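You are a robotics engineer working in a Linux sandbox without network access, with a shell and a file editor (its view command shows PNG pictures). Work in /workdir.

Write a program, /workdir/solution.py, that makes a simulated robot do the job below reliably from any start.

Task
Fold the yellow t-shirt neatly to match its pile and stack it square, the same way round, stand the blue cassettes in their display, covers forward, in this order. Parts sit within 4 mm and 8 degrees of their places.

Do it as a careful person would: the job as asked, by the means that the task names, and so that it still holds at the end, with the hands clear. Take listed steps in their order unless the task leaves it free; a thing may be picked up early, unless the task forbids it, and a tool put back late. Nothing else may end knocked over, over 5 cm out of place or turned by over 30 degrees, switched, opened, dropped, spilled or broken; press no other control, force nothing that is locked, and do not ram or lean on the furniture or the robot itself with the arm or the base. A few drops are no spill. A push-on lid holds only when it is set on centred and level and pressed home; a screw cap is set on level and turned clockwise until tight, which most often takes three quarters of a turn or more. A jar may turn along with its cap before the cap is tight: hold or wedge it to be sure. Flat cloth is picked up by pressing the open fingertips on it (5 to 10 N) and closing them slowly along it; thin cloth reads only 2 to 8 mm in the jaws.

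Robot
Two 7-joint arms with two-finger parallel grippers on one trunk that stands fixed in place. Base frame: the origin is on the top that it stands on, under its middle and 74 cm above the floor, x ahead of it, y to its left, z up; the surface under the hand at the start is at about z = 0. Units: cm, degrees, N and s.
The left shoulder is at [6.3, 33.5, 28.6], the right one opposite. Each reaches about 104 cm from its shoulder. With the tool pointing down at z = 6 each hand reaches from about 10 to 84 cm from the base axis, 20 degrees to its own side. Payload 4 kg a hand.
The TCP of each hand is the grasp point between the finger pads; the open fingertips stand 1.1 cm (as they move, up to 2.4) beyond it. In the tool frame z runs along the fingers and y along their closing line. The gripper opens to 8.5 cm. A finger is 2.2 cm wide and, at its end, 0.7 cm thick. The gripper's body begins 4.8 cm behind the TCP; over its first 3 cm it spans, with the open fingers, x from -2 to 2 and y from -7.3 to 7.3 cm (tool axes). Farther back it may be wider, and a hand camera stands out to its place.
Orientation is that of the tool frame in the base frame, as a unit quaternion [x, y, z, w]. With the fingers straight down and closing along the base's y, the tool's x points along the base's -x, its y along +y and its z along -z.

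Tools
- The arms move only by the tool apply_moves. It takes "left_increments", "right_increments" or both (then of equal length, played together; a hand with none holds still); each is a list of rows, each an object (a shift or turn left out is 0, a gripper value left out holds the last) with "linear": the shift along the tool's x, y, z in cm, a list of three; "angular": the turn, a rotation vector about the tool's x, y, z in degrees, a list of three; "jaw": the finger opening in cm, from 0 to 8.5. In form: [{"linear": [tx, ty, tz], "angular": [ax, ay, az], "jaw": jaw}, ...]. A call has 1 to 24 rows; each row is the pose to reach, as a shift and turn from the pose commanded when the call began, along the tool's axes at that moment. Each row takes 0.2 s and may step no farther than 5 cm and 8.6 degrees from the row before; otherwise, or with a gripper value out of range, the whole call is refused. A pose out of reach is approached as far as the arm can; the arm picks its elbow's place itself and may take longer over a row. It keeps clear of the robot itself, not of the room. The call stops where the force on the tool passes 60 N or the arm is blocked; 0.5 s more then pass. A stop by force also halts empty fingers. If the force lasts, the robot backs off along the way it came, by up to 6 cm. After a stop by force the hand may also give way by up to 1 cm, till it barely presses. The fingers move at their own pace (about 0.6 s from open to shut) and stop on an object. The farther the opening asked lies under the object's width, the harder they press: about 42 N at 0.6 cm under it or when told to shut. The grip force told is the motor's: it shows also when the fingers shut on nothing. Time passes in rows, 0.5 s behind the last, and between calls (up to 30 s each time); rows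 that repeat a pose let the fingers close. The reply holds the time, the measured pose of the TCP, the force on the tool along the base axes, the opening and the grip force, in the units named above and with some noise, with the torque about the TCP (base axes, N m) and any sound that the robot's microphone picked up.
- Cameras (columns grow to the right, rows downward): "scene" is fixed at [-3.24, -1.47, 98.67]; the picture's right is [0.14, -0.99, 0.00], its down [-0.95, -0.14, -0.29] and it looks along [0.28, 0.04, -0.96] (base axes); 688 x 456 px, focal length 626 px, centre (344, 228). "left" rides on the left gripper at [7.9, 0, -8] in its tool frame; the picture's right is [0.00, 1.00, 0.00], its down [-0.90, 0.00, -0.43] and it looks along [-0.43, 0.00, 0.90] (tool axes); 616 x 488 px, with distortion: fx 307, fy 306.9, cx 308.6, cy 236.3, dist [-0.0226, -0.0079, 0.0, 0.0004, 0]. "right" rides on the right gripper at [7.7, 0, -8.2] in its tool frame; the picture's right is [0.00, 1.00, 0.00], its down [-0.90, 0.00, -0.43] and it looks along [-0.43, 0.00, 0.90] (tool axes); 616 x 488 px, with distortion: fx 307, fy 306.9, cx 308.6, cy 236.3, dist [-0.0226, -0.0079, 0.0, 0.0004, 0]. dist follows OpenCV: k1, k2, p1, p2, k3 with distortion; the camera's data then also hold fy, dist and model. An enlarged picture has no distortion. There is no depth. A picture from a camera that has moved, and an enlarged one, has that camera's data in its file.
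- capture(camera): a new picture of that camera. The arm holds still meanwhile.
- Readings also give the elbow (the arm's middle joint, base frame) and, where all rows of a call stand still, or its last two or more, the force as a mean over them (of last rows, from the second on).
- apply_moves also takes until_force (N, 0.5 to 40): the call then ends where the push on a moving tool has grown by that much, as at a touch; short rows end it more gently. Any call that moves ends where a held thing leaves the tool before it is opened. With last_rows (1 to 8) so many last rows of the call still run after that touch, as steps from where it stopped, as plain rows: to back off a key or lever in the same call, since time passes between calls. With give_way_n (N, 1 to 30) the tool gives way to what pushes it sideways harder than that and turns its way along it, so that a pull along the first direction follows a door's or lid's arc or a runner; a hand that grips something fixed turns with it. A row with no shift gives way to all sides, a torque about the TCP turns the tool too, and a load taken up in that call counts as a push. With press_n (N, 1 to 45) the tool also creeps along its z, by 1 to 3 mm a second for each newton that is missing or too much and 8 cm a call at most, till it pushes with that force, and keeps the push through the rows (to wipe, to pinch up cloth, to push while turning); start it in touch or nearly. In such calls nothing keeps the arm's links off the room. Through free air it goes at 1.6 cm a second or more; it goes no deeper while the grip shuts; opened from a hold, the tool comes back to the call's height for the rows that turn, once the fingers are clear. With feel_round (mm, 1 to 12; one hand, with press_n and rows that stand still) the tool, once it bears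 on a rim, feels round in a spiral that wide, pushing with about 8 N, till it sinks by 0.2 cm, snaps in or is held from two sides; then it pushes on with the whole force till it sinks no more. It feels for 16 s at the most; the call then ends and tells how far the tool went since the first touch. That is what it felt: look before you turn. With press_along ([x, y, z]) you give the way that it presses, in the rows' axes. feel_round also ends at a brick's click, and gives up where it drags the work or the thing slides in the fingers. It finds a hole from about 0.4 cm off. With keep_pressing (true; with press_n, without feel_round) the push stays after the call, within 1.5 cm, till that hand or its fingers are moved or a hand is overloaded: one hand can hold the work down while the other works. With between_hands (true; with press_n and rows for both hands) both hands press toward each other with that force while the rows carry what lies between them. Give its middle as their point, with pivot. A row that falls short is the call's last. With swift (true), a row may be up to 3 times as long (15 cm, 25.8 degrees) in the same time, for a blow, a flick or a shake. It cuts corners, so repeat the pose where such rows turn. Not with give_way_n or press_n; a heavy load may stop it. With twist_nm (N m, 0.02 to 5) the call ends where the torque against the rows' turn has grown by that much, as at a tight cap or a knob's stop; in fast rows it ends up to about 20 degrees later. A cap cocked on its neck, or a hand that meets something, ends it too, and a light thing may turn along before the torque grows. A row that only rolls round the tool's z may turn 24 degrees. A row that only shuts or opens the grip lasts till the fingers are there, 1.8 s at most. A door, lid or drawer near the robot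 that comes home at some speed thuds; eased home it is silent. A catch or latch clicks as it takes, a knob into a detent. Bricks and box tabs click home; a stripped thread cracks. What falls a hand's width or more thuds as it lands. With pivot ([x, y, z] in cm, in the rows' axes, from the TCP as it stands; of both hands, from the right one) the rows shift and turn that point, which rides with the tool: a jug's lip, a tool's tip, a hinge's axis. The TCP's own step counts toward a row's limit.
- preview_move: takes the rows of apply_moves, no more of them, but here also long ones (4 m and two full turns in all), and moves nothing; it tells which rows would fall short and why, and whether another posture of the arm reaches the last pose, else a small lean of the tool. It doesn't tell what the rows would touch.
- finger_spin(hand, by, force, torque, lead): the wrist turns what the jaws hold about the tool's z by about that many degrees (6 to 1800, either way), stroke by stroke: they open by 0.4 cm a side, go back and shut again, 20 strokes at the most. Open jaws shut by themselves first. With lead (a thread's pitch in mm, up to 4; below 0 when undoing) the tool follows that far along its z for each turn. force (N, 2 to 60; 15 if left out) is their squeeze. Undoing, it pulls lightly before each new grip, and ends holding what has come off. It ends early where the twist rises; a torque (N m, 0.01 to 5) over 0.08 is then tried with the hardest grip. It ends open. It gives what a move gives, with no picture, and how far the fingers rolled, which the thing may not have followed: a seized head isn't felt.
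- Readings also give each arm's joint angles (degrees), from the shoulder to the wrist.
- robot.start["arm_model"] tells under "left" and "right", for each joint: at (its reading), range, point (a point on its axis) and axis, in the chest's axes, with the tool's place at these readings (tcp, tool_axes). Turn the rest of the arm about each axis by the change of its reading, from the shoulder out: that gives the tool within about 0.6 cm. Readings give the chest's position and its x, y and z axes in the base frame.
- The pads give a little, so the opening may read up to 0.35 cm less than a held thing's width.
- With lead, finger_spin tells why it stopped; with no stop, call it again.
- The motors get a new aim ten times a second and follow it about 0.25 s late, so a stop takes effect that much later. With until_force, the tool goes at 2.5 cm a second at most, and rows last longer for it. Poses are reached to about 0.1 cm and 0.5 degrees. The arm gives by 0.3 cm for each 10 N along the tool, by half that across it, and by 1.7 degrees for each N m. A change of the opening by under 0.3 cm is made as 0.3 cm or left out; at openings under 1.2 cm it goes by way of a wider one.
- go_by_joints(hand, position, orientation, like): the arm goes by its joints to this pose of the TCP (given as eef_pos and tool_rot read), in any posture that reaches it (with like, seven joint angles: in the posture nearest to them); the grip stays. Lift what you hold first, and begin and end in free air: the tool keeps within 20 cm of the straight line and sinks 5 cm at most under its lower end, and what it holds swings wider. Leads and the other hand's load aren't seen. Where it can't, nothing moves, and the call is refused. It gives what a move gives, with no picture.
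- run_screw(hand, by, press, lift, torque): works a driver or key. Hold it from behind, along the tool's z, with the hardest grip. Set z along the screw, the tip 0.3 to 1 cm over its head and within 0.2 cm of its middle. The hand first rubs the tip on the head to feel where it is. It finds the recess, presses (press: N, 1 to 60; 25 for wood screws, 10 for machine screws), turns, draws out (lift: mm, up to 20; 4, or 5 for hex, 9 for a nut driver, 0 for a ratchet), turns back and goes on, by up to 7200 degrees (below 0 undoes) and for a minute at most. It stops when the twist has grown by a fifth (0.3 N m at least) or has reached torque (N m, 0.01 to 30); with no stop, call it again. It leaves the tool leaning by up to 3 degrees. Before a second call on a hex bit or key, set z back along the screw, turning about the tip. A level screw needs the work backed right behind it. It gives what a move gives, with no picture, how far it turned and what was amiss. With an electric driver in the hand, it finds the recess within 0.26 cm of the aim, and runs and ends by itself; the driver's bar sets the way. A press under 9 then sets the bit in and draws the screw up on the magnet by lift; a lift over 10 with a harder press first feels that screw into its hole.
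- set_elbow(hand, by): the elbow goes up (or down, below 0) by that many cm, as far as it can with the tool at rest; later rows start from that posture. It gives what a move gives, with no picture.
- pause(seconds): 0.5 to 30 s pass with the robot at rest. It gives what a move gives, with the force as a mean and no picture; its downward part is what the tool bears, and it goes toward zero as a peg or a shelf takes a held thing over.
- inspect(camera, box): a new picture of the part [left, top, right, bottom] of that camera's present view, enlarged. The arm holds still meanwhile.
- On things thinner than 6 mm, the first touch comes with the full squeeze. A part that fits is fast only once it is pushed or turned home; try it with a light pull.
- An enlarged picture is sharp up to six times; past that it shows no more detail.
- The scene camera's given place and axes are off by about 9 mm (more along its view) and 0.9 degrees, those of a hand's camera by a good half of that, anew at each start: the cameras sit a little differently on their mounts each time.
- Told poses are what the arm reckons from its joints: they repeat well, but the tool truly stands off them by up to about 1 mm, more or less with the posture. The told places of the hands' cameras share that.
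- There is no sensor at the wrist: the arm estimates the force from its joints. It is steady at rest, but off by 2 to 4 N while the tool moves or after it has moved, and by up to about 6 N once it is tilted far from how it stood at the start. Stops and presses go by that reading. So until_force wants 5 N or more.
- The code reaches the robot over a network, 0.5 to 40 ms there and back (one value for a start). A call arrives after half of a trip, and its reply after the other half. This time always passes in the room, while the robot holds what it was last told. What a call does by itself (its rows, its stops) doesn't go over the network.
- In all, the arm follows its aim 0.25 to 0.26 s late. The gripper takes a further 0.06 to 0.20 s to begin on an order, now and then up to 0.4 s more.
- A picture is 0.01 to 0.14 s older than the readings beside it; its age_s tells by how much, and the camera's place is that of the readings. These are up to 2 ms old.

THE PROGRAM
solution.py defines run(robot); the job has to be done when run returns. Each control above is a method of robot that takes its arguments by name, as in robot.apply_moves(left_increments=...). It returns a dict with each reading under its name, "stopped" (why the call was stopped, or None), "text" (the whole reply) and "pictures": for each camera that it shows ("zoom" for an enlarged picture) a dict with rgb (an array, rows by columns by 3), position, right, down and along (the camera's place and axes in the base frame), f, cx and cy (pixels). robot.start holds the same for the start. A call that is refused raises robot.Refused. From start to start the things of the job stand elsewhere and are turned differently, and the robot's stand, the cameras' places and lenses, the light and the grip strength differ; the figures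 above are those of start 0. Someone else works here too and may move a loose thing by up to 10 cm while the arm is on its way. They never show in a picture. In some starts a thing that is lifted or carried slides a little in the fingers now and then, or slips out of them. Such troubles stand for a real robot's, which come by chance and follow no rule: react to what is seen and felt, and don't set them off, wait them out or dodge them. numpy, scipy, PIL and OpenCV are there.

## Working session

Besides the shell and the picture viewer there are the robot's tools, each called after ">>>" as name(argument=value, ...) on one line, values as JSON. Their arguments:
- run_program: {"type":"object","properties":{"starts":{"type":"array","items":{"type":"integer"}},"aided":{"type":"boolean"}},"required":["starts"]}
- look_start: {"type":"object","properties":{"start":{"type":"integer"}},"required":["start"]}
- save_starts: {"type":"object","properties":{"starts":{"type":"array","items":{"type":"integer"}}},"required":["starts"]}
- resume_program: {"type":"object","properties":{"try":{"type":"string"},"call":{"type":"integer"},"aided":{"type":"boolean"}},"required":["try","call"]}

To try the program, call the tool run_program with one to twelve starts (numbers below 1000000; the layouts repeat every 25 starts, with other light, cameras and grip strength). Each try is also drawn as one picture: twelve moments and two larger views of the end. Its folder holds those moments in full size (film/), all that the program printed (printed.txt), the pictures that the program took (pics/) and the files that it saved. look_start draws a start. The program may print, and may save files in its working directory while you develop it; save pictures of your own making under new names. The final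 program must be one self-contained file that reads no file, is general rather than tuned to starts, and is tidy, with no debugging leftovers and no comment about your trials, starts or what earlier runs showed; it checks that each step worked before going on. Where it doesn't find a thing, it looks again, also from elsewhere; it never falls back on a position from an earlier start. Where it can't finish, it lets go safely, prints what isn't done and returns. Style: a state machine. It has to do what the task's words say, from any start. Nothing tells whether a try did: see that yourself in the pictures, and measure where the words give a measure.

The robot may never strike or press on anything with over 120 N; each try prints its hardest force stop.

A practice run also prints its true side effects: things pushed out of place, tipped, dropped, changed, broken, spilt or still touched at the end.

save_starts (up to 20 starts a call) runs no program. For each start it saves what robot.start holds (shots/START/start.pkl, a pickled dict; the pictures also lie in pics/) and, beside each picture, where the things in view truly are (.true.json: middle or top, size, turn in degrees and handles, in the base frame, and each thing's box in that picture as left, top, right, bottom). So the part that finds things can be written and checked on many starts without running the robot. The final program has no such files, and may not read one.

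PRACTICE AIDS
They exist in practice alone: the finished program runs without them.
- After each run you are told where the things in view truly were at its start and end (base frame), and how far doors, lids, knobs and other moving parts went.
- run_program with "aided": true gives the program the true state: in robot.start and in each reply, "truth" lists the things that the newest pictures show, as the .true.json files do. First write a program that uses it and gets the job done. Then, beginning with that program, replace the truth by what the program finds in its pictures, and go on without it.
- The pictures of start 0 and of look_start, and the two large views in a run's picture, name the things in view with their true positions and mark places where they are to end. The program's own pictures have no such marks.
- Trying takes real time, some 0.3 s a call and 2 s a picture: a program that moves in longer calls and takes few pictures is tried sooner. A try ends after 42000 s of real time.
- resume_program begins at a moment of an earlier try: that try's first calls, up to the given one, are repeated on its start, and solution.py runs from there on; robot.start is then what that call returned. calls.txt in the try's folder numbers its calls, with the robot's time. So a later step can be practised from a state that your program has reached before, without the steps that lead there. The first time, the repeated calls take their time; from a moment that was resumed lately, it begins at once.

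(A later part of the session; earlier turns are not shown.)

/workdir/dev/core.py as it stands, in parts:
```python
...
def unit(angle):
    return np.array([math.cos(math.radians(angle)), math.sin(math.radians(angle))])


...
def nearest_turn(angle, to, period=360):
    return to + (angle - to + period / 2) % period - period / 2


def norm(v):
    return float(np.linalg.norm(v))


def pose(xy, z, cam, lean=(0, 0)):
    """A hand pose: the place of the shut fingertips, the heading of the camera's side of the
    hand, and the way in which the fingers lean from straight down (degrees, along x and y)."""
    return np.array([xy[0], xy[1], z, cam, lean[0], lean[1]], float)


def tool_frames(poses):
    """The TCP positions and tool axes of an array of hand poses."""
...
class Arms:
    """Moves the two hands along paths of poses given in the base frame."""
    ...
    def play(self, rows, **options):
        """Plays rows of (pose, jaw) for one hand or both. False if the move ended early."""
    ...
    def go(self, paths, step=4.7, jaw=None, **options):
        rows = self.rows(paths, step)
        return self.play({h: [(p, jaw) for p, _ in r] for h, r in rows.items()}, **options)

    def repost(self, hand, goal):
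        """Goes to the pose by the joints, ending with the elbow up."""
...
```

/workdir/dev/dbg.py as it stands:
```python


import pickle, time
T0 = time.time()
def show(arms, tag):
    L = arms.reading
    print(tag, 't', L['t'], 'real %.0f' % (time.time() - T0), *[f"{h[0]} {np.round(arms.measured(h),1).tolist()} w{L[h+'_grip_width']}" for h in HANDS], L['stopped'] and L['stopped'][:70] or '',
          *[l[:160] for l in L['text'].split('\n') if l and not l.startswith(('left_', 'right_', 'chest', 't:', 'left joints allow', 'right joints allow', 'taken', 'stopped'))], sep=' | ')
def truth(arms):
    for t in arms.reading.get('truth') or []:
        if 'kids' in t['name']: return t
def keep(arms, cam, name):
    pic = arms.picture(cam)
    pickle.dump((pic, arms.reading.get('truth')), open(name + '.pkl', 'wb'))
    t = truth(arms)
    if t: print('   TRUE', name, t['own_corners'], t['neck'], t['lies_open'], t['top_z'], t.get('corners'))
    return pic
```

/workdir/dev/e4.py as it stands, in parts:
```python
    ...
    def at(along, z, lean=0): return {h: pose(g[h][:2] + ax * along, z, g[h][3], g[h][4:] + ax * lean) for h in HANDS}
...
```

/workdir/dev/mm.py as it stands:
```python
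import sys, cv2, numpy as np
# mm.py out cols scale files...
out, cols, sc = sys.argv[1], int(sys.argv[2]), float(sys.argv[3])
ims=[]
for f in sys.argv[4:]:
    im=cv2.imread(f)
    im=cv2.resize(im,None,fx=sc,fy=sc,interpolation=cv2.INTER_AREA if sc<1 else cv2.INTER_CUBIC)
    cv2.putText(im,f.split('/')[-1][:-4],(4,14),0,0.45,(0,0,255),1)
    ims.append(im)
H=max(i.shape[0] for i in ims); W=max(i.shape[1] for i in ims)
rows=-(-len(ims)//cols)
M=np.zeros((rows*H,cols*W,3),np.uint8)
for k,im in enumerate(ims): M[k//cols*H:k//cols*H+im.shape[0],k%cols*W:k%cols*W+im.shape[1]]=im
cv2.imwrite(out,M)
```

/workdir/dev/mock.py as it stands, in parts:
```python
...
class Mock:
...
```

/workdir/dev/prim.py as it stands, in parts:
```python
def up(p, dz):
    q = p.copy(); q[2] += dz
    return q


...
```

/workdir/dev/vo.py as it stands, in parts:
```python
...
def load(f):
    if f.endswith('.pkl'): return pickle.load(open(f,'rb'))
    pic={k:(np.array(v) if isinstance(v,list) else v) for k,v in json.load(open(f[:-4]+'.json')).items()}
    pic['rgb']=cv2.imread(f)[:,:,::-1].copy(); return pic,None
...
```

```bash
cd /workdir; python3 dev/vo.py 2 10,58,-14,46,0.6,0.08 runs/010_start2/{j_fold1,k_fold2}.pkl; cp dev/v.png dev/v0.png;  python3 dev/vo.py 1 10,48,36,74,6,0.06 runs/010_start2/m_pile.pkl; ls runs/010_start2/pics runs/010_start2/film; cat runs/010_start2/calls.txt | tail -23
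```

```text
runs/010_start2/film:
00_0s.png
01_15s.png
02_26s.png
03_35s.png
04_49s.png
05_67s.png
06_87s.png
07_94s.png
08_114s.png
09_125s.png
10_139s.png
11_139s.png

runs/010_start2/pics:
032_left.json
032_left.png
040_scene.json
040_scene.png
044_left.json
044_left.png
051_left.json
051_left.png
056_scene.json
056_scene.png
060_left.json
060_left.png
061_scene.json
061_scene.png
22 62.3 s apply_moves
23 62.3 s capture
24 66.6 s apply_moves
25 68.7 s apply_moves
26 81.0 s apply_moves
27 86.7 s apply_moves
28 86.7 s capture
29 90.8 s apply_moves
30 94.5 s apply_moves
31 94.5 s capture
32 98.5 s apply_moves
33 106.0 s apply_moves
34 110.8 s apply_moves
35 114.2 s apply_moves
36 114.3 s capture
37 117.5 s apply_moves
38 125.0 s apply_moves
39 130.5 s apply_moves
40 130.5 s capture
41 134.8 s apply_moves
42 139.1 s apply_moves
43 139.1 s capture
44 139.1 s capture
```

View /workdir/dev/v0.png

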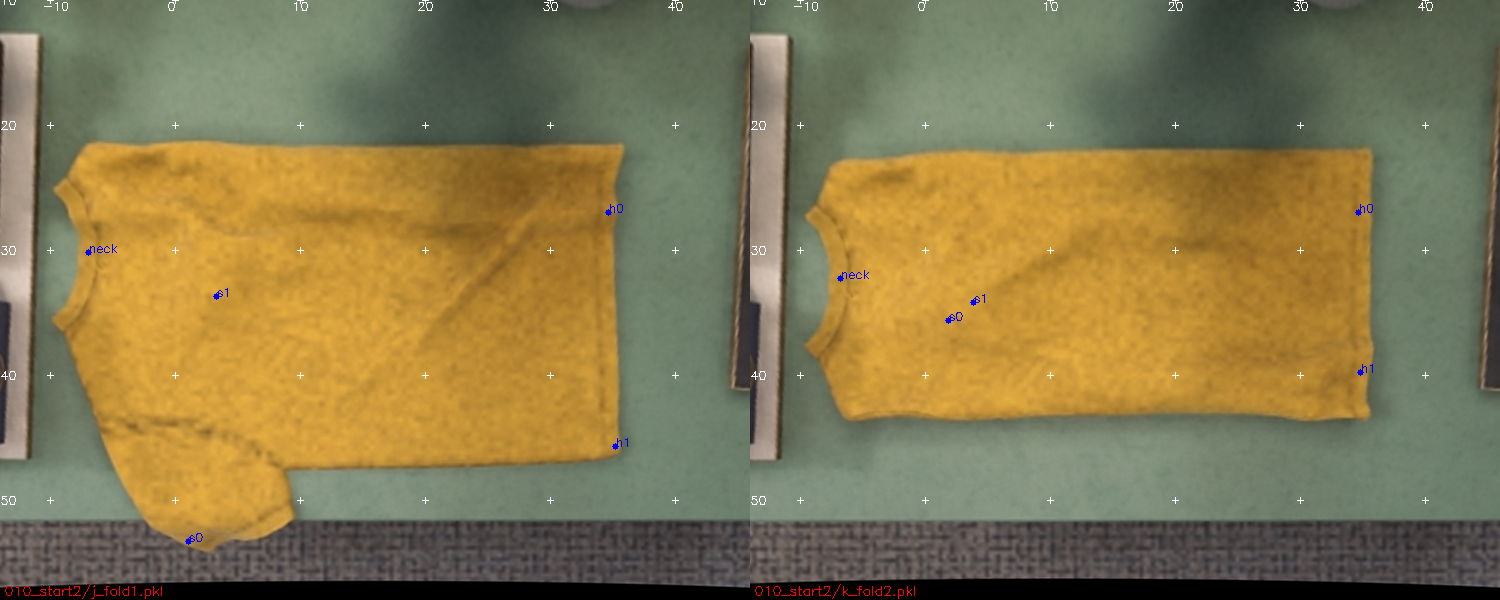

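View /workdir/dev/v.png

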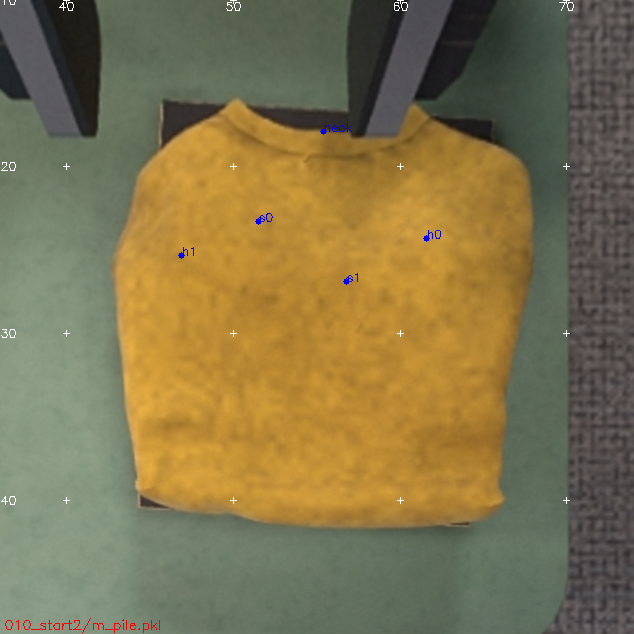

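View /workdir/runs/010_start2/film.png

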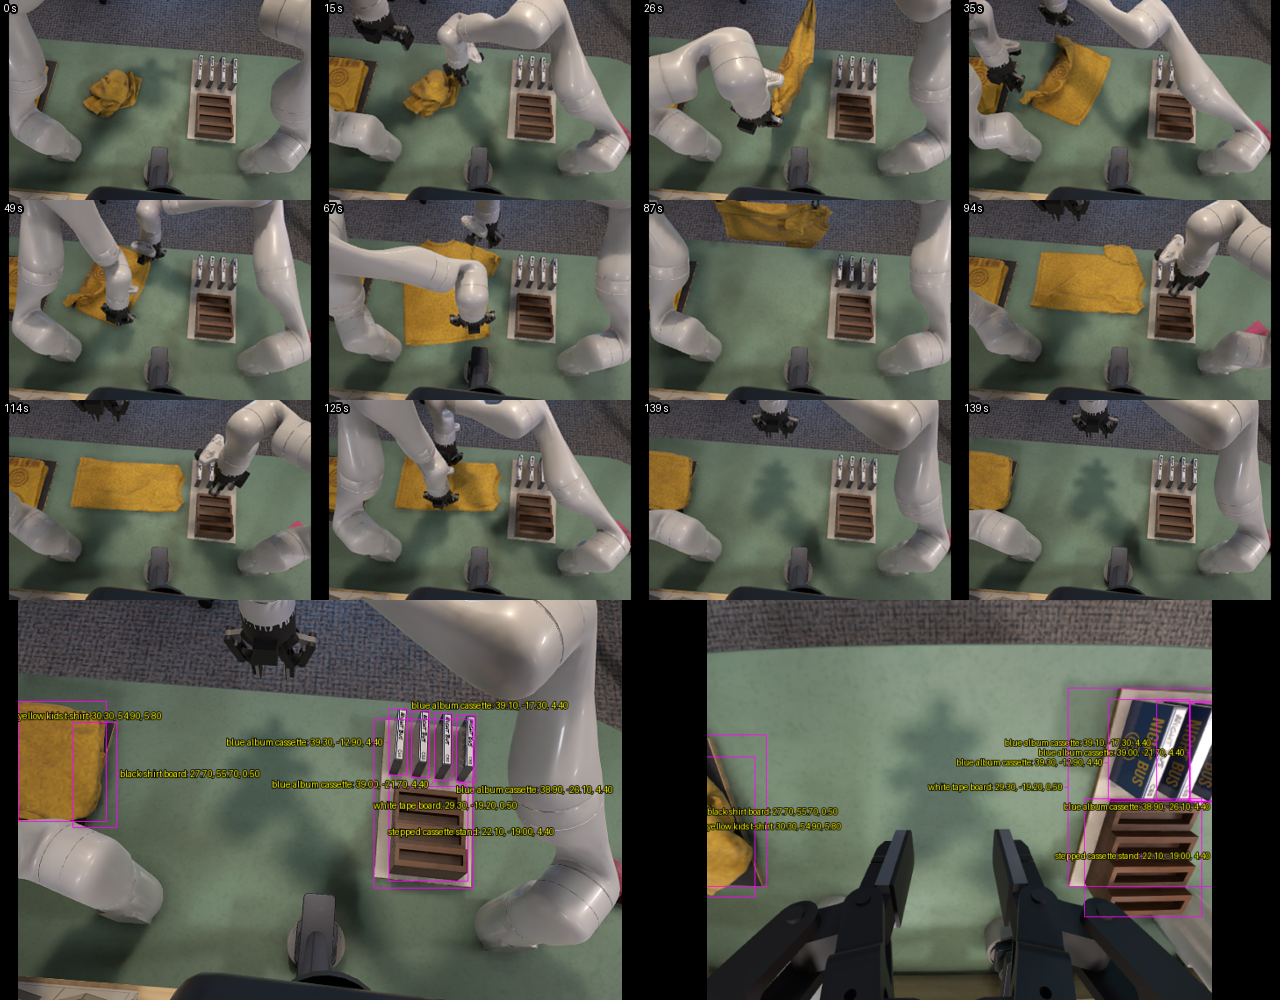

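```bash
cd /workdir
python3 - <<'E'
import pickle,json,glob,cv2
print(cv2.__version__, hasattr(cv2,'SIFT_create'))
for n in ['stand','cass']:
    pic,tr=pickle.load(open(f'runs/004_start0/{n}.pkl','rb'))
    print(n,{k:v for k,v in pic.items() if k!='rgb'})
    if n=='stand':
        for t in tr: print(t)
for n in ['board','stand','cass','cass2','pile','pile2']:
    pic,tr=pickle.load(open(f'runs/004_start0/{n}.pkl','rb')); cv2.imwrite(f'/tmp/{n}.png',pic['rgb'][:,:,::-1])
E
python3 dev/mm.py dev/v.png 3 1.0 /tmp/{board,stand,cass,cass2,pile,pile2}.png
```

```text
4.12.0 True
stand {'position': array([ 20.33, -18.95,  28.77]), 'right': array([9.e-04, 1.e+00, 2.e-04]), 'down': array([ 9.999e-01, -9.000e-04,  1.080e-02]), 'along': array([ 1.080e-02,  2.000e-04, -9.999e-01]), 'f': 307.0, 'cx': 308.6, 'cy': 236.3, 'fy': 306.9, 'dist': array([-0.0226, -0.0079,  0.    ,  0.0004,  0.    ]), 'model': 'radial', 'age_s': 0.124}
{'name': 'yellow kids t-shirt', 'centre': [29.3, 20.9, 3.2], 'corners': [[39.1, 16.5, 0.2], [22.2, 30.9, 0.4], [19.2, 26.0, 0.4], [34.1, 9.2, 0.8]], 'top_z': 11.1, 'own_corners': [[21.4, 20.5, 0.1], [28.6, 21.4, 0.1], [34.2, 11.1, 0.1], [23.8, 28.6, 0.1]], 'lies_open': 0.2, 'neck': [37.7, 18.7, 0.5]}
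{'name': 'stepped cassette stand', 'centre': [24.7, -18.5, 4.4], 'size': [12.8, 16.8, 7.0], 'yaw': 90.0, 'tilt': 0, 'foot_top_z': [0.9, 7.9]}
{'name': 'blue album cassette', 'centre': [41.7, -25.3, 4.4], 'size': [10.9, 1.7, 7.0], 'yaw': 179.0, 'tilt': 0, 'foot_top_z': [0.9, 7.9]}
{'name': 'blue album cassette', 'centre': [41.7, -20.9, 4.4], 'size': [10.9, 1.7, 7.0], 'yaw': -179.0, 'tilt': 0, 'foot_top_z': [0.9, 7.9]}
{'name': 'blue album cassette', 'centre': [41.8, -16.5, 4.4], 'size': [10.9, 1.7, 7.0], 'yaw': 180.0, 'tilt': 0, 'foot_top_z': [0.9, 7.9]}
{'name': 'blue album cassette', 'centre': [41.8, -12.1, 4.4], 'size': [10.9, 1.7, 7.0], 'yaw': 179.0, 'tilt': 0, 'foot_top_z': [0.9, 7.9]}
{'name': 'white tape board', 'centre': [31.9, -18.6, 0.5], 'size': [18.0, 33.0, 0.9], 'yaw': 90.0, 'tilt': 0, 'foot_top_z': [0.0, 0.9]}
{'name': 'folded yellow t-shirt', 'centre': [29.6, 54.8, 4.0], 'size': [18.9, 22.9, 2.1], 'yaw': 84.0, 'tilt': 0, 'foot_top_z': [3.0, 5.1]}
{'name': 'folded yellow t-shirt', 'centre': [28.6, 55.1, 1.9], 'size': [18.9, 22.9, 2.1], 'yaw': 81.0, 'tilt': 0, 'foot_top_z': [0.7, 3.1]}
{'name': 'black shirt board', 'centre': [29.0, 54.4, 0.5], 'size': [22.0, 27.0, 0.9], 'yaw': 83.0, 'tilt': 0, 'foot_top_z': [0.0, 0.9]}
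{'name': 'pink polishing cloth', 'centre': [13.8, -53.6, 1.8], 'corners': [[23.6, -52.1, 0.1], [11.9, -42.1, 1.6], [4.9, -47.8, 0.1], [14.8, -64.8, 0.1]], 'top_z': 5.7, 'own_corners': [[14.8, -64.8, 0.1], [13.1, -55.4, 0.1], [4.9, -47.8, 0.1], [23.6, -52.1, 0.1]], 'lies_open': 0.32}
cass {'position': array([ 37.32, -18.89,  26.73]), 'right': array([5.e-04, 1.e+00, 3.e-04]), 'down': array([ 9.999e-01, -5.000e-04,  1.100e-02]), 'along': array([ 1.100e-02,  3.000e-04, -9.999e-01]), 'f': 307.0, 'cx': 308.6, 'cy': 236.3, 'fy': 306.9, 'dist': array([-0.0226, -0.0079,  0.    ,  0.0004,  0.    ]), 'model': 'radial', 'age_s': 0.121}
```

View /workdir/dev/v.png

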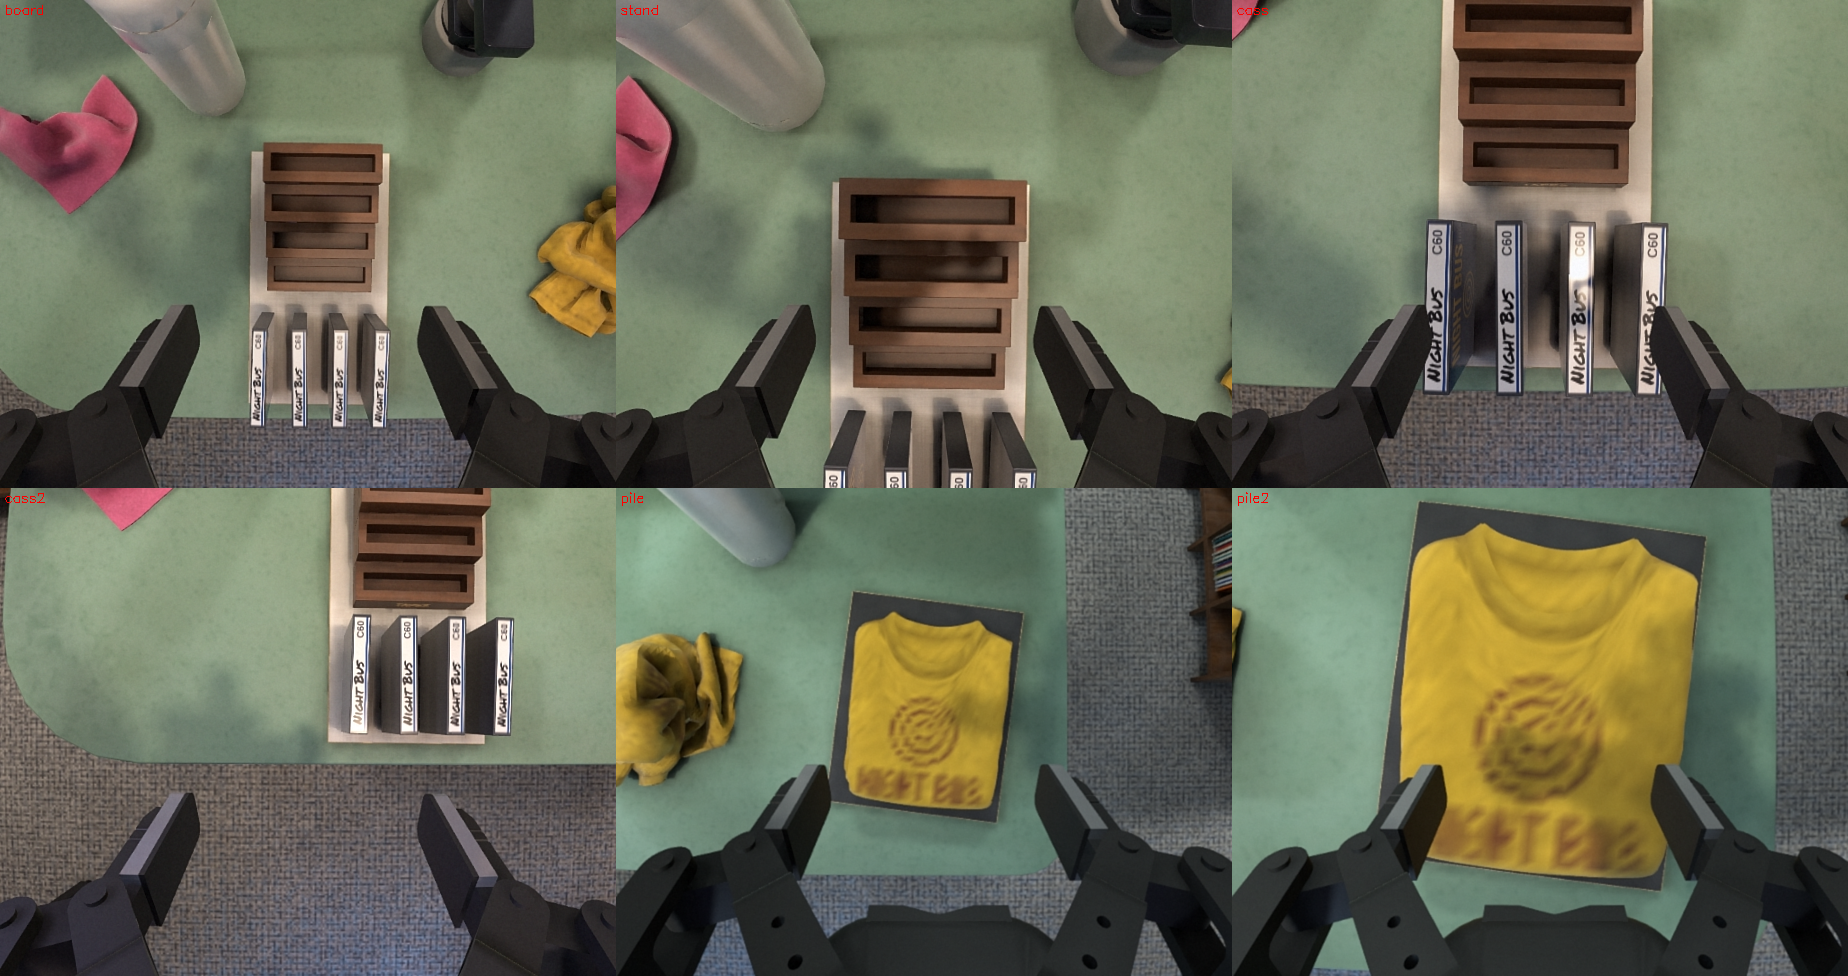

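```bash
cd /workdir; cat > dev/e6.py <<'E'


def things(arms, word):
    return [t for t in arms.reading.get('truth') or [] if word in t['name']]


def over(xy, z, cam, tilt=25):
    """camera at height z, looking at the table point xy, tool leaned by tilt toward the camera's side"""
    p = pose((0, 0), 0, cam, tilt * unit(cam)); tcp, axes = tool_frames(p)
    eye = tcp[0] + axes[0] @ [7.9, 0, -8]
    p[:3] = np.array([xy[0], xy[1], z]) - eye
    return p


def run(robot):
    arms = Arms(robot)
    arms.repost('right', pose((40, -52), 28, -30)); arms.repost('left', pose((30, 10), 32, -30)); show(arms, 'posted')
    for k, (xy, z, cam, tilt) in enumerate([((32, -12), 38, 0, 15), ((30, -17), 30, -60, 25), ((30, -14), 33, -130, 22), ((26, -10), 30, -190, 8)]):
        arms.go({'left': [over(xy, z, cam, tilt)]}, jaw=8.5); show(arms, 'view')
        keep(arms, 'left', 'cal%d' % k)
    stand = things(arms, 'stand')[0]; sc = np.array(stand['centre'][:2]); f = unit(stand['yaw'] - 90)
    arms.go({'left': [over(sc, 26, stand['yaw'] - 180)]}); keep(arms, 'left', 'stand')
    z = robot.inspect(camera='left', box=[188, 110, 428, 330]); pickle.dump((dict(z['pictures']['zoom']), None), open('standzoom.pkl', 'wb'))
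    for k in range(4):
        arms.go({'left': [up(arms.at['left'], 3), over((38, -14), 32, 0, 12)]}, jaw=3.4); keep(arms, 'left', 'pick%d' % k)
        free = [c for c in things(arms, 'album') if abs((np.array(c['centre'][:2]) - sc) @ f) > 9 or norm(np.array(c['centre'][:2]) - sc) > 10]
        c = max(free, key=lambda c: c['centre'][1]); cam = nearest_turn(c['yaw'] - 180, 0); top = c['foot_top_z'][1]
        print('cassette', c['centre'], c['yaw'], c['tilt'])
        g = pose(c['centre'], top - 2.8, cam)
        arms.go({'left': [up(g, 6)]}); keep(arms, 'left', 'above%d' % k); show(arms, 'above')
        c2 = min(things(arms, 'album'), key=lambda d: norm(np.array(d['centre']) - c['centre']))
        if norm(np.array(c2['centre']) - c['centre']) > 0.15: print('MOVED', c2); continue
        arms.go({'left': [g]}, step=2.5)
        arms.play({'left': [(arms.at['left'], 1.2)] * 2}); show(arms, 'grip'); keep(arms, 'left', 'grip%d' % k)
        stand = things(arms, 'stand')[0] if things(arms, 'stand') else stand; sc = np.array(stand['centre'][:2]); f = unit(stand['yaw'] - 90)
        rim = 2.9 + 1.667 * k; p = pose(sc + f * (6.3 - 4.2 * k), rim + 4.2, stand['yaw'] - 180)
        high = max(rim + 4.2 + 2, 7.9 + 4.2 + 1.5) if k == 0 else 7.9 + 4.2 + 1.7 * k + 1.5
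        arms.go({'left': [up(g, 2), pose(g[:2] + [0, 5], 14, cam), pose(p[:2] + [3, 6], high, p[3]), pose(p[:2], high, p[3]), up(p, 0.8)]}, step=4); show(arms, 'over'); keep(arms, 'left', 'over%d' % k)
        print('   held', [(d['centre'], d['yaw'], d['tilt']) for d in things(arms, 'album') if norm(np.array(d['centre'][:2]) - p[:2]) < 2])
        arms.go({'left': [up(p, -3)]}, step=0.4, until_force=6); show(arms, 'down')
        arms.play({'left': [(arms.at['left'], 2.8)] * 2}); arms.go({'left': [up(arms.at['left'], 6)]})
    arms.go({'left': [over(sc, 30, stand['yaw'] - 180)]}, jaw=8.5); keep(arms, 'left', 'done')
E
sed -i 's/^    if t: print(.   TRUE/    if t and name[1] == "_": print('"'"'   TRUE/' dev/dbg.py; tail -4 dev/dbg.py
cat dev/core.py dev/see0.py dev/dbg.py dev/prim.py dev/e6.py > solution.py
cat > /tmp/t4.py <<'E'
import sys,os; sys.path.insert(0,'/workdir/dev')
from mock import Mock
import pickle
src=open('/workdir/solution.py').read(); os.makedirs('/tmp/mk',exist_ok=True); os.chdir('/tmp/mk')
G={}; exec(src,G); np=G['np']; tr=pickle.load(open('/workdir/runs/004_start0/stand.pkl','rb'))[1]
G['keep']=lambda *a:None; G['things']=lambda a,w:[t for t in tr if w in t['name']]
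m=Mock(0,verbose=True); m.inspect=lambda **k:{'pictures':{'zoom':{}}}
G['show']=lambda *a:None
G['run'](m)
E
python3 /tmp/t4.py | head -24 | cut -c1-150
```

```text
    pickle.dump((pic, arms.reading.get('truth')), open(name + '.pkl', 'wb'))
    t = truth(arms)
    if t and name[1] == "_": print('   TRUE', name, t['own_corners'], t['neck'], t['lies_open'], t['top_z'], t.get('corners'))
    return pic
  joints right [-29.  12.   0.  94.   0.  74.  -1.] 0.02
  joints left [ 43.   3.  -0.  97.  -0.  80. -14.] 0.0
  call 1 t 11.5 rows 5 clear 15.0 L.fore-pole  l[26, -12, 28] q[71, 23, -6, 84, 18, 70, -81]
  call 2 t 13.6 rows 8 clear 15.6 L.fore-pole  l[28, -14, 19] q[52, 22, -19, 109, 24, 26, -27]
  call 3 t 16.1 rows 10 clear 18.9 L.body-R.base  l[33, -11, 23] q[13, 42, -59, 86, 17, 61, 62]
  call 4 t 18.2 rows 8 clear 22.0 L.cam-R.upper  l[33, -11, 21] q[27, 51, -63, 72, 37, 84, 105]
  call 5 t 21.3 rows 13 clear 15.9 L.cam-R.base  l[25, -15, 15] q[35, 31, -38, 111, 21, 22, 7]
  call 6 t 24.4 rows 13 clear 16.4 L.cam-R.upper  l[32, -14, 23] q[64, 31, -5, 81, 15, 64, -75]
cassette [41.8, -12.1, 4.4] 179.0 0
  call 7 t 25.5 rows 3 clear 17.5 L.body-table  l[42, -12, 13] q[47, 45, -9, 72, 7, 63, -55]
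  call 8 t 26.6 rows 3 clear 11.5 L.body-table  l[42, -12, 7] q[47, 49, -8, 75, 8, 56, -56]
  call 9 t 27.5 rows 2 clear 11.5 L.body-table  l[42, -12, 7] q[47, 49, -8, 75, 8, 56, -56]
  call 10 t 31.4 rows 17 clear 14.3 L.body-table  l[31, -19, 10] q[49, 50, -30, 74, 26, 62, 8]
   held []
  call 11 t 33.9 rows 10 clear 10.5 L.body-table  l[31, -19, 6] q[49, 53, -29, 76, 27, 57, 7]
  call 12 t 34.8 rows 2 clear 10.5 L.body-table  l[31, -19, 6] q[49, 53, -29, 76, 27, 57, 7]
  call 13 t 35.7 rows 2 clear 13.5 L.body-table  l[31, -19, 12] q[49, 49, -30, 73, 25, 65, 9]
  call 14 t 38.6 rows 12 clear 16.4 L.vision-R.upper  l[32, -14, 23] q[64, 31, -6, 81, 16, 64, -75]
cassette [41.8, -12.1, 4.4] 179.0 0
  call 15 t 39.7 rows 3 clear 17.5 L.body-table  l[42, -12, 13] q[46, 45, -10, 72, 8, 64, -56]
  call 16 t 40.8 rows 3 clear 11.5 L.body-table  l[42, -12, 7] q[47, 49, -9, 75, 8, 56, -56]
  call 17 t 41.7 rows 2 clear 11.5 L.body-table  l[42, -12, 7] q[47, 49, -9, 75, 8, 56, -56]
  call 18 t 45.6 rows 17 clear 12.5 L.vision-R.upper  l[27, -19, 12] q[51, 47, -31, 78, 25, 62, 4]
   held []
```

>>> run_program(starts=[0,1,2,3,4,5,6,7,8,9,10,11], aided=true)

```text
start 0: the program ran to its end; ended at 95 s after 63 calls; force stops 0; side effects: none; picture: runs/011_start0/film.png
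truly, at the start (base frame, cm): yellow kids t-shirt middle [29.3, 20.9, 3.2], its own corners (two of the hem, then the upper outer ends) [[21.4, 20.5, 0.1], [28.6, 21.4, 0.1], [34.2, 11.1, 0.1], [23.8, 28.6, 0.1]], the middle of its top edge [37.7, 18.7, 0.5], 20% lying open; stepped cassette stand middle [24.7, -18.5, 4.4], turned 90.0 degrees; blue album cassette middle [41.7, -25.3, 4.4], turned 179.0 degrees; blue album cassette middle [41.7, -20.9, 4.4], turned -179.0 degrees; blue album cassette middle [41.8, -16.5, 4.4], turned 180.0 degrees; blue album cassette middle [41.8, -12.1, 4.4], turned 179.0 degrees; white tape board middle [31.9, -18.6, 0.5], turned 90.0 degrees
truly, at the end (base frame, cm): yellow kids t-shirt middle [29.3, 20.9, 3.2], its own corners (two of the hem, then the upper outer ends) [[21.4, 20.5, 0.1], [28.6, 21.4, 0.1], [34.2, 11.1, 0.1], [23.8, 28.6, 0.1]], the middle of its top edge [37.7, 18.7, 0.5], 20% lying open; stepped cassette stand middle [24.7, -18.5, 4.4], turned 90.0 degrees; blue album cassette middle [18.4, -18.5, 9.8], turned 90.0 degrees; blue album cassette middle [22.6, -18.6, 9.0], turned 90.0 degrees; blue album cassette middle [26.8, -18.4, 6.6], turned 90.0 degrees; blue album cassette middle [31.0, -18.6, 5.0], turned 91.0 degrees; white tape board middle [31.9, -18.6, 0.5], turned 90.0 degrees; pink polishing cloth middle [13.8, -53.6, 1.8], its own corners [[14.8, -64.8, 0.1], [13.1, -55.4, 0.1], [4.9, -47.8, 0.1], [23.6, -52.1, 0.1]], 32% lying open
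.2, -0.3] w3.36 | r [40.0, -52.0, 28.1, -30.0, 0.1, -0.0] w8.51 | 
grip | t | 36.4 | real 137 | l [41.9, -12.2, 5.2, -0.9, 0.1, -0.3] w1.68 | r [40.0, -52.0, 28.0, -30.0, 0.0, -0.0] w8.51 | 
over | t | 40.5 | real 152 | l [31.0, -18.6, 8.0, -89.5, -0.2, -0.2] w1.68 | r [40.0, -52.0, 28.0, -30.0, 0.0, -0.0] w8.51 | 
   held [([31.0, -18.6, 7.2], 90.0, 0)]
down | t | 42.8 | real 163 | l [31.1, -18.6, 5.8, -89.5, -0.2, -0.1] w1.68 | r [40.0, -52.0, 28.0, -30.0, 0.0, -0.0] w8.51 | stopped in row 8 (left hand): the force on the tool changed by as much
cassette [41.8, -16.5, 4.4] 180.0 0
above | t | 49.5 | real 184 | l [41.8, -16.5, 11.1, -0.2, -0.0, -0.1] w3.39 | r [40.0, -52.0, 28.0, -30.0, 0.0, -0.0] w8.51 | 
grip | t | 52.6 | real 194 | l [41.8, -16.6, 5.1, -0.2, 0.1, -0.2] w1.68 | r [40.0, -52.0, 28.0, -30.0, 0.0, -0.0] w8.51 | 
over | t | 56.6 | real 214 | l [26.9, -18.6, 9.7, -90.2, 0.3, -0.2] w1.68 | r [40.0, -52.1, 28.0, -30.0, 0.0, -0.0] w8.51 | 
   held [([26.8, -18.5, 8.6], 90.0, 0)]
down | t | 58.6 | real 226 | l [26.8, -18.5, 7.7, -90.2, 0.2, -0.0] w1.68 | r [40.0, -52.0, 28.0, -30.0, 0.0, -0.0] w8.51 | stopped in row 7 (left hand): the force on the tool changed by as much
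cassette [41.7, -20.9, 4.4] -179.0 0
above | t | 65.5 | real 254 | l [41.7, -20.9, 11.0, 0.8, -0.2, -0.0] w3.39 | r [40.0, -52.0, 28.0, -30.0, 0.0, -0.0] w8.51 | 
grip | t | 68.5 | real 267 | l [41.7, -21.0, 5.1, 0.8, -0.1, -0.1] w1.68 | r [40.0, -52.0, 28.0, -30.0, 0.0, -0.0] w8.51 | 
over | t | 72.9 | real 290 | l [22.6, -18.5, 11.2, -90.2, -0.0, -0.3] w1.68 | r [40.0, -52.0, 28.0, -30.0, 0.0, -0.0] w8.51 | 
   held [([22.6, -18.7, 10.5], 90.0, 1)]
down | t | 74.4 | real 299 | l [22.6, -18.6, 10.3, -90.2, 0.1, -0.4] w1.68 | r [40.0, -52.0, 28.0, -30.0, 0.0, -0.0] w8.51 | stopped in row 5 (left hand): the force on the tool changed by as much
cassette [41.7, -25.3, 4.4] 179.0 0
above | t | 81.2 | real 327 | l [41.6, -25.2, 11.1, -0.9, -0.2, 0.2] w3.39 | r [40.0, -52.0, 28.0, -30.0, 0.0, -0.0] w8.51 | 
grip | t | 84.3 | real 339 | l [41.6, -25.2, 5.1, -1.0, -0.2, 0.3] w1.73 | r [40.0, -52.0, 28.0, -30.0, 0.0, -0.0] w8.51 | 
over | t | 88.4 | real 355 | l [18.3, -18.5, 12.9, -89.7, -0.2, 0.3] w1.68 | r [40.0, -52.0, 28.0, -30.0, 0.0, -0.0] w8.51 | 
   held [([18.3, -18.5, 11.6], 90.0, 1)]
down | t | 90.3 | real 366 | l [18.4, -18.5, 11.2, -89.8, -0.0, 0.3] w1.68 | r [40.0, -52.0, 28.0, -30.0, 0.0, -0.0] w8.51 | stopped in row 7 (left hand): the force on the tool changed by as much

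start 1: the program ran to its end; ended at 92 s after 63 calls; force stops 0; side effects: none; picture: runs/011_start1/film.png
truly, at the start (base frame, cm): yellow kids t-shirt middle [28.7, 19.1, 3.2], its own corners (two of the hem, then the upper outer ends) [[36.6, 19.5, 0.1], [29.4, 18.6, 0.1], [23.8, 28.9, 0.1], [34.2, 11.4, 0.1]], the middle of its top edge [20.3, 21.3, 0.5], 20% lying open; stepped cassette stand middle [23.4, -19.7, 4.4], turned 87.0 degrees; blue album cassette middle [40.1, -27.1, 4.4], turned 176.0 degrees; blue album cassette middle [40.3, -22.7, 4.4], turned 178.0 degrees; blue album cassette middle [40.5, -18.3, 4.4], turned 177.0 degrees; blue album cassette middle [40.7, -13.9, 4.4], turned 176.0 degrees; white tape board middle [30.6, -20.1, 0.5], turned 87.0 degrees; pink polishing cloth middle [13.8, -53.6, 1.8], its own corners [[14.8, -64.8, 0.1], [13.1, -55.4, 0.1], [4.8, -47.8, 0.1], [23.6, -52.1, 0.1]], 32% lying open
truly, at the end (base frame, cm): yellow kids t-shirt middle [28.7, 19.1, 3.2], its own corners (two of the hem, then the upper outer ends) [[36.6, 19.5, 0.1], [29.4, 18.6, 0.1], [23.8, 28.9, 0.1], [34.2, 11.4, 0.1]], the middle of its top edge [20.3, 21.3, 0.5], 20% lying open; stepped cassette stand middle [23.4, -19.7, 4.4], turned 87.0 degrees; blue album cassette middle [17.1, -19.2, 9.8], turned 87.0 degrees; blue album cassette middle [21.2, -19.6, 8.2], turned 87.0 degrees; blue album cassette middle [25.4, -19.9, 6.6], turned 87.0 degrees; blue album cassette middle [29.7, -20.3, 5.8], turned 87.0 degrees; white tape board middle [30.6, -20.1, 0.5], turned 87.0 degrees; pink polishing cloth middle [13.8, -53.6, 1.8], its own corners [[14.8, -64.8, 0.1], [13.1, -55.4, 0.1], [4.8, -47.8, 0.1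], [23.6, -52.1, 0.1]], 32% lying open
, -4.2, -0.3, 0.2] w3.37 | r [40.1, -52.0, 28.0, -30.1, -0.1, 0.0] w8.51 | 
grip | t | 35.4 | real 173 | l [40.5, -13.9, 5.0, -4.2, -0.2, 0.2] w1.72 | r [40.0, -52.0, 28.0, -30.1, -0.1, 0.0] w8.51 | 
over | t | 39.6 | real 191 | l [29.6, -20.0, 7.9, -93.0, -0.2, 0.1] w1.72 | r [40.0, -52.0, 28.0, -30.1, -0.1, 0.0] w8.51 | 
   held [([29.5, -20.2, 7.3], 87.0, 0)]
down | t | 41.0 | real 198 | l [29.6, -20.0, 7.1, -93.1, -0.2, 0.0] w1.68 | r [40.0, -52.0, 28.0, -30.1, -0.1, 0.0] w8.51 | stopped in row 4 (left hand): the force on the tool changed by as much
cassette [40.5, -18.3, 4.4] 177.0 0
above | t | 47.7 | real 219 | l [40.4, -18.3, 11.1, -3.1, -0.5, 0.2] w3.4 | r [40.0, -52.0, 28.0, -30.1, 0.0, -0.0] w8.51 | 
grip | t | 50.2 | real 226 | l [40.4, -18.2, 5.1, -3.0, -0.3, 0.1] w1.68 | r [40.0, -52.0, 28.0, -30.1, -0.1, 0.0] w8.51 | 
over | t | 54.3 | real 244 | l [25.5, -19.8, 9.6, -93.0, -0.2, 0.2] w1.68 | r [40.0, -52.0, 28.0, -30.1, -0.1, 0.0] w8.51 | 
   held [([25.4, -19.9, 8.9], 87.0, 0)]
down | t | 56.6 | real 257 | l [25.5, -19.8, 7.3, -93.0, -0.2, 0.2] w1.68 | r [40.0, -52.0, 28.0, -30.1, -0.1, 0.0] w8.51 | stopped in row 8 (left hand): the force on the tool changed by as much
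cassette [40.3, -22.7, 4.4] 178.0 0
above | t | 63.3 | real 275 | l [40.2, -22.7, 11.1, -2.1, -0.0, -0.3] w3.4 | r [40.0, -52.0, 28.0, -30.1, -0.1, 0.0] w8.51 | 
grip | t | 65.8 | real 285 | l [40.3, -22.7, 5.2, -2.1, 0.1, -0.3] w1.68 | r [40.0, -52.0, 28.0, -30.1, -0.1, 0.0] w8.51 | 
over | t | 69.9 | real 307 | l [21.3, -19.6, 11.3, -93.0, 0.1, -0.1] w1.68 | r [40.0, -52.0, 28.0, -30.1, -0.1, 0.0] w8.51 | 
   held [([21.2, -19.6, 10.5], 87.0, 0)]
down | t | 72.2 | real 321 | l [21.2, -19.6, 9.0, -92.9, -0.0, -0.2] w1.68 | r [40.0, -52.0, 28.0, -30.1, -0.1, 0.0] w8.51 | stopped in row 8 (left hand): the force on the tool changed by as much
cassette [40.1, -27.1, 4.4] 176.0 0
above | t | 79.6 | real 354 | l [40.1, -27.1, 11.2, -4.1, 0.0, 0.2] w3.4 | r [40.0, -52.0, 28.0, -30.1, -0.1, 0.0] w8.51 | 
grip | t | 82.6 | real 366 | l [40.2, -27.1, 5.1, -4.0, 0.0, 0.2] w1.68 | r [40.0, -52.0, 28.0, -30.1, -0.1, 0.0] w8.51 | 
over | t | 86.6 | real 386 | l [17.1, -19.4, 12.9, -93.1, -0.2, 0.0] w1.68 | r [40.0, -52.0, 28.0, -30.1, -0.1, 0.0] w8.51 | 
   held [([17.1, -19.3, 12.2], 87.0, 0)]
down | t | 88.9 | real 400 | l [17.1, -19.4, 10.5, -93.1, 0.2, -0.0] w1.68 | r [40.0, -52.0, 28.0, -30.1, -0.1, 0.0] w8.51 | stopped in row 9 (left hand): the force on the tool changed by as much

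start 2: the program ran to its end; ended at 94 s after 63 calls; force stops 0; side effects: none; picture: runs/011_start2/film.png
truly, at the start (base frame, cm): yellow kids t-shirt middle [28.7, 19.1, 3.2], its own corners (two of the hem, then the upper outer ends) [[36.6, 19.5, 0.1], [29.4, 18.6, 0.1], [23.8, 28.9, 0.1], [34.2, 11.4, 0.1]], the middle of its top edge [20.3, 21.3, 0.5], 20% lying open; stepped cassette stand middle [22.1, -19.0, 4.4], turned 88.0 degrees; blue album cassette middle [38.9, -26.1, 4.4], turned 177.0 degrees; blue album cassette middle [39.0, -21.7, 4.4], turned 179.0 degrees; blue album cassette middle [39.1, -17.3, 4.4], turned 178.0 degrees; blue album cassette middle [39.3, -12.9, 4.4], turned 177.0 degrees; white tape board middle [29.3, -19.2, 0.5], turned 88.0 degrees; pink polishing cloth middle [13.8, -53.6, 1.8], its own corners [[14.8, -64.8, 0.1], [13.1, -55.4, 0.1], [4.8, -47.8, 0.1], [23.6, -52.1, 0.1]], 32% lying open
truly, at the end (base frame, cm): yellow kids t-shirt middle [28.7, 19.1, 3.2], its own corners (two of the hem, then the upper outer ends) [[36.6, 19.5, 0.1], [29.4, 18.6, 0.1], [23.8, 28.9, 0.1], [34.2, 11.4, 0.1]], the middle of its top edge [20.3, 21.3, 0.5], 20% lying open; stepped cassette stand middle [22.1, -19.0, 4.4], turned 88.0 degrees; blue album cassette middle [15.8, -18.8, 9.8], turned 88.0 degrees; blue album cassette middle [19.9, -18.9, 8.2], turned 88.0 degrees; blue album cassette middle [24.3, -19.1, 6.6], turned 88.0 degrees; blue album cassette middle [28.4, -19.3, 5.0], turned 88.0 degrees; white tape board middle [29.3, -19.2, 0.5], turned 88.0 degrees; pink polishing cloth middle [13.8, -53.6, 1.8], its own corners [[14.8, -64.8, 0.1], [13.1, -55.4, 0.1], [4.8, -47.8, 0.1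], [23.6, -52.1, 0.1]], 32% lying open
-12.9, 11.1, -2.7, -0.1, 0.1] w3.37 | r [40.0, -52.0, 28.0, -30.0, 0.1, 0.1] w8.51 | 
grip | t | 36.2 | real 165 | l [39.2, -12.9, 5.0, -2.9, 0.0, 0.2] w1.72 | r [40.0, -52.0, 28.0, -30.0, 0.0, 0.1] w8.51 | 
over | t | 40.3 | real 185 | l [28.3, -19.2, 7.9, -91.9, 0.0, 0.2] w1.72 | r [40.0, -52.0, 28.0, -30.0, 0.0, 0.1] w8.51 | 
   held [([28.3, -19.3, 7.2], 88.0, 0)]
down | t | 42.5 | real 197 | l [28.4, -19.2, 5.6, -91.9, 0.0, 0.0] w1.72 | r [40.0, -52.0, 28.0, -30.0, 0.0, 0.1] w8.51 | stopped in row 9 (left hand): the force on the tool changed by as much
cassette [39.1, -17.3, 4.4] 178.0 0
above | t | 48.9 | real 219 | l [39.1, -17.3, 11.2, -1.8, -0.2, -0.1] w3.4 | r [40.0, -52.0, 28.0, -30.0, 0.1, -0.0] w8.51 | 
grip | t | 51.3 | real 227 | l [39.1, -17.3, 5.1, -1.8, -0.0, -0.1] w1.68 | r [40.0, -52.0, 28.0, -30.0, 0.0, 0.1] w8.51 | 
over | t | 56.0 | real 250 | l [24.3, -19.1, 9.6, -91.9, -0.2, 0.0] w1.68 | r [40.0, -52.0, 28.0, -30.0, 0.0, -0.0] w8.51 | 
   held [([24.3, -19.1, 8.3], 88.0, 0)]
down | t | 57.8 | real 258 | l [24.3, -19.1, 7.9, -91.9, -0.2, -0.1] w1.68 | r [40.0, -52.0, 28.0, -30.0, 0.0, 0.1] w8.51 | stopped in row 6 (left hand): the force on the tool changed by as much
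cassette [39.0, -21.7, 4.4] 179.0 0
above | t | 65.0 | real 280 | l [38.9, -21.8, 11.1, -1.1, 0.1, 0.3] w3.43 | r [40.0, -52.0, 28.0, -30.0, 0.1, -0.0] w8.51 | 
grip | t | 68.0 | real 292 | l [38.9, -21.7, 5.1, -1.1, 0.2, 0.2] w1.72 | r [40.0, -52.0, 28.0, -30.0, 0.0, 0.1] w8.51 | 
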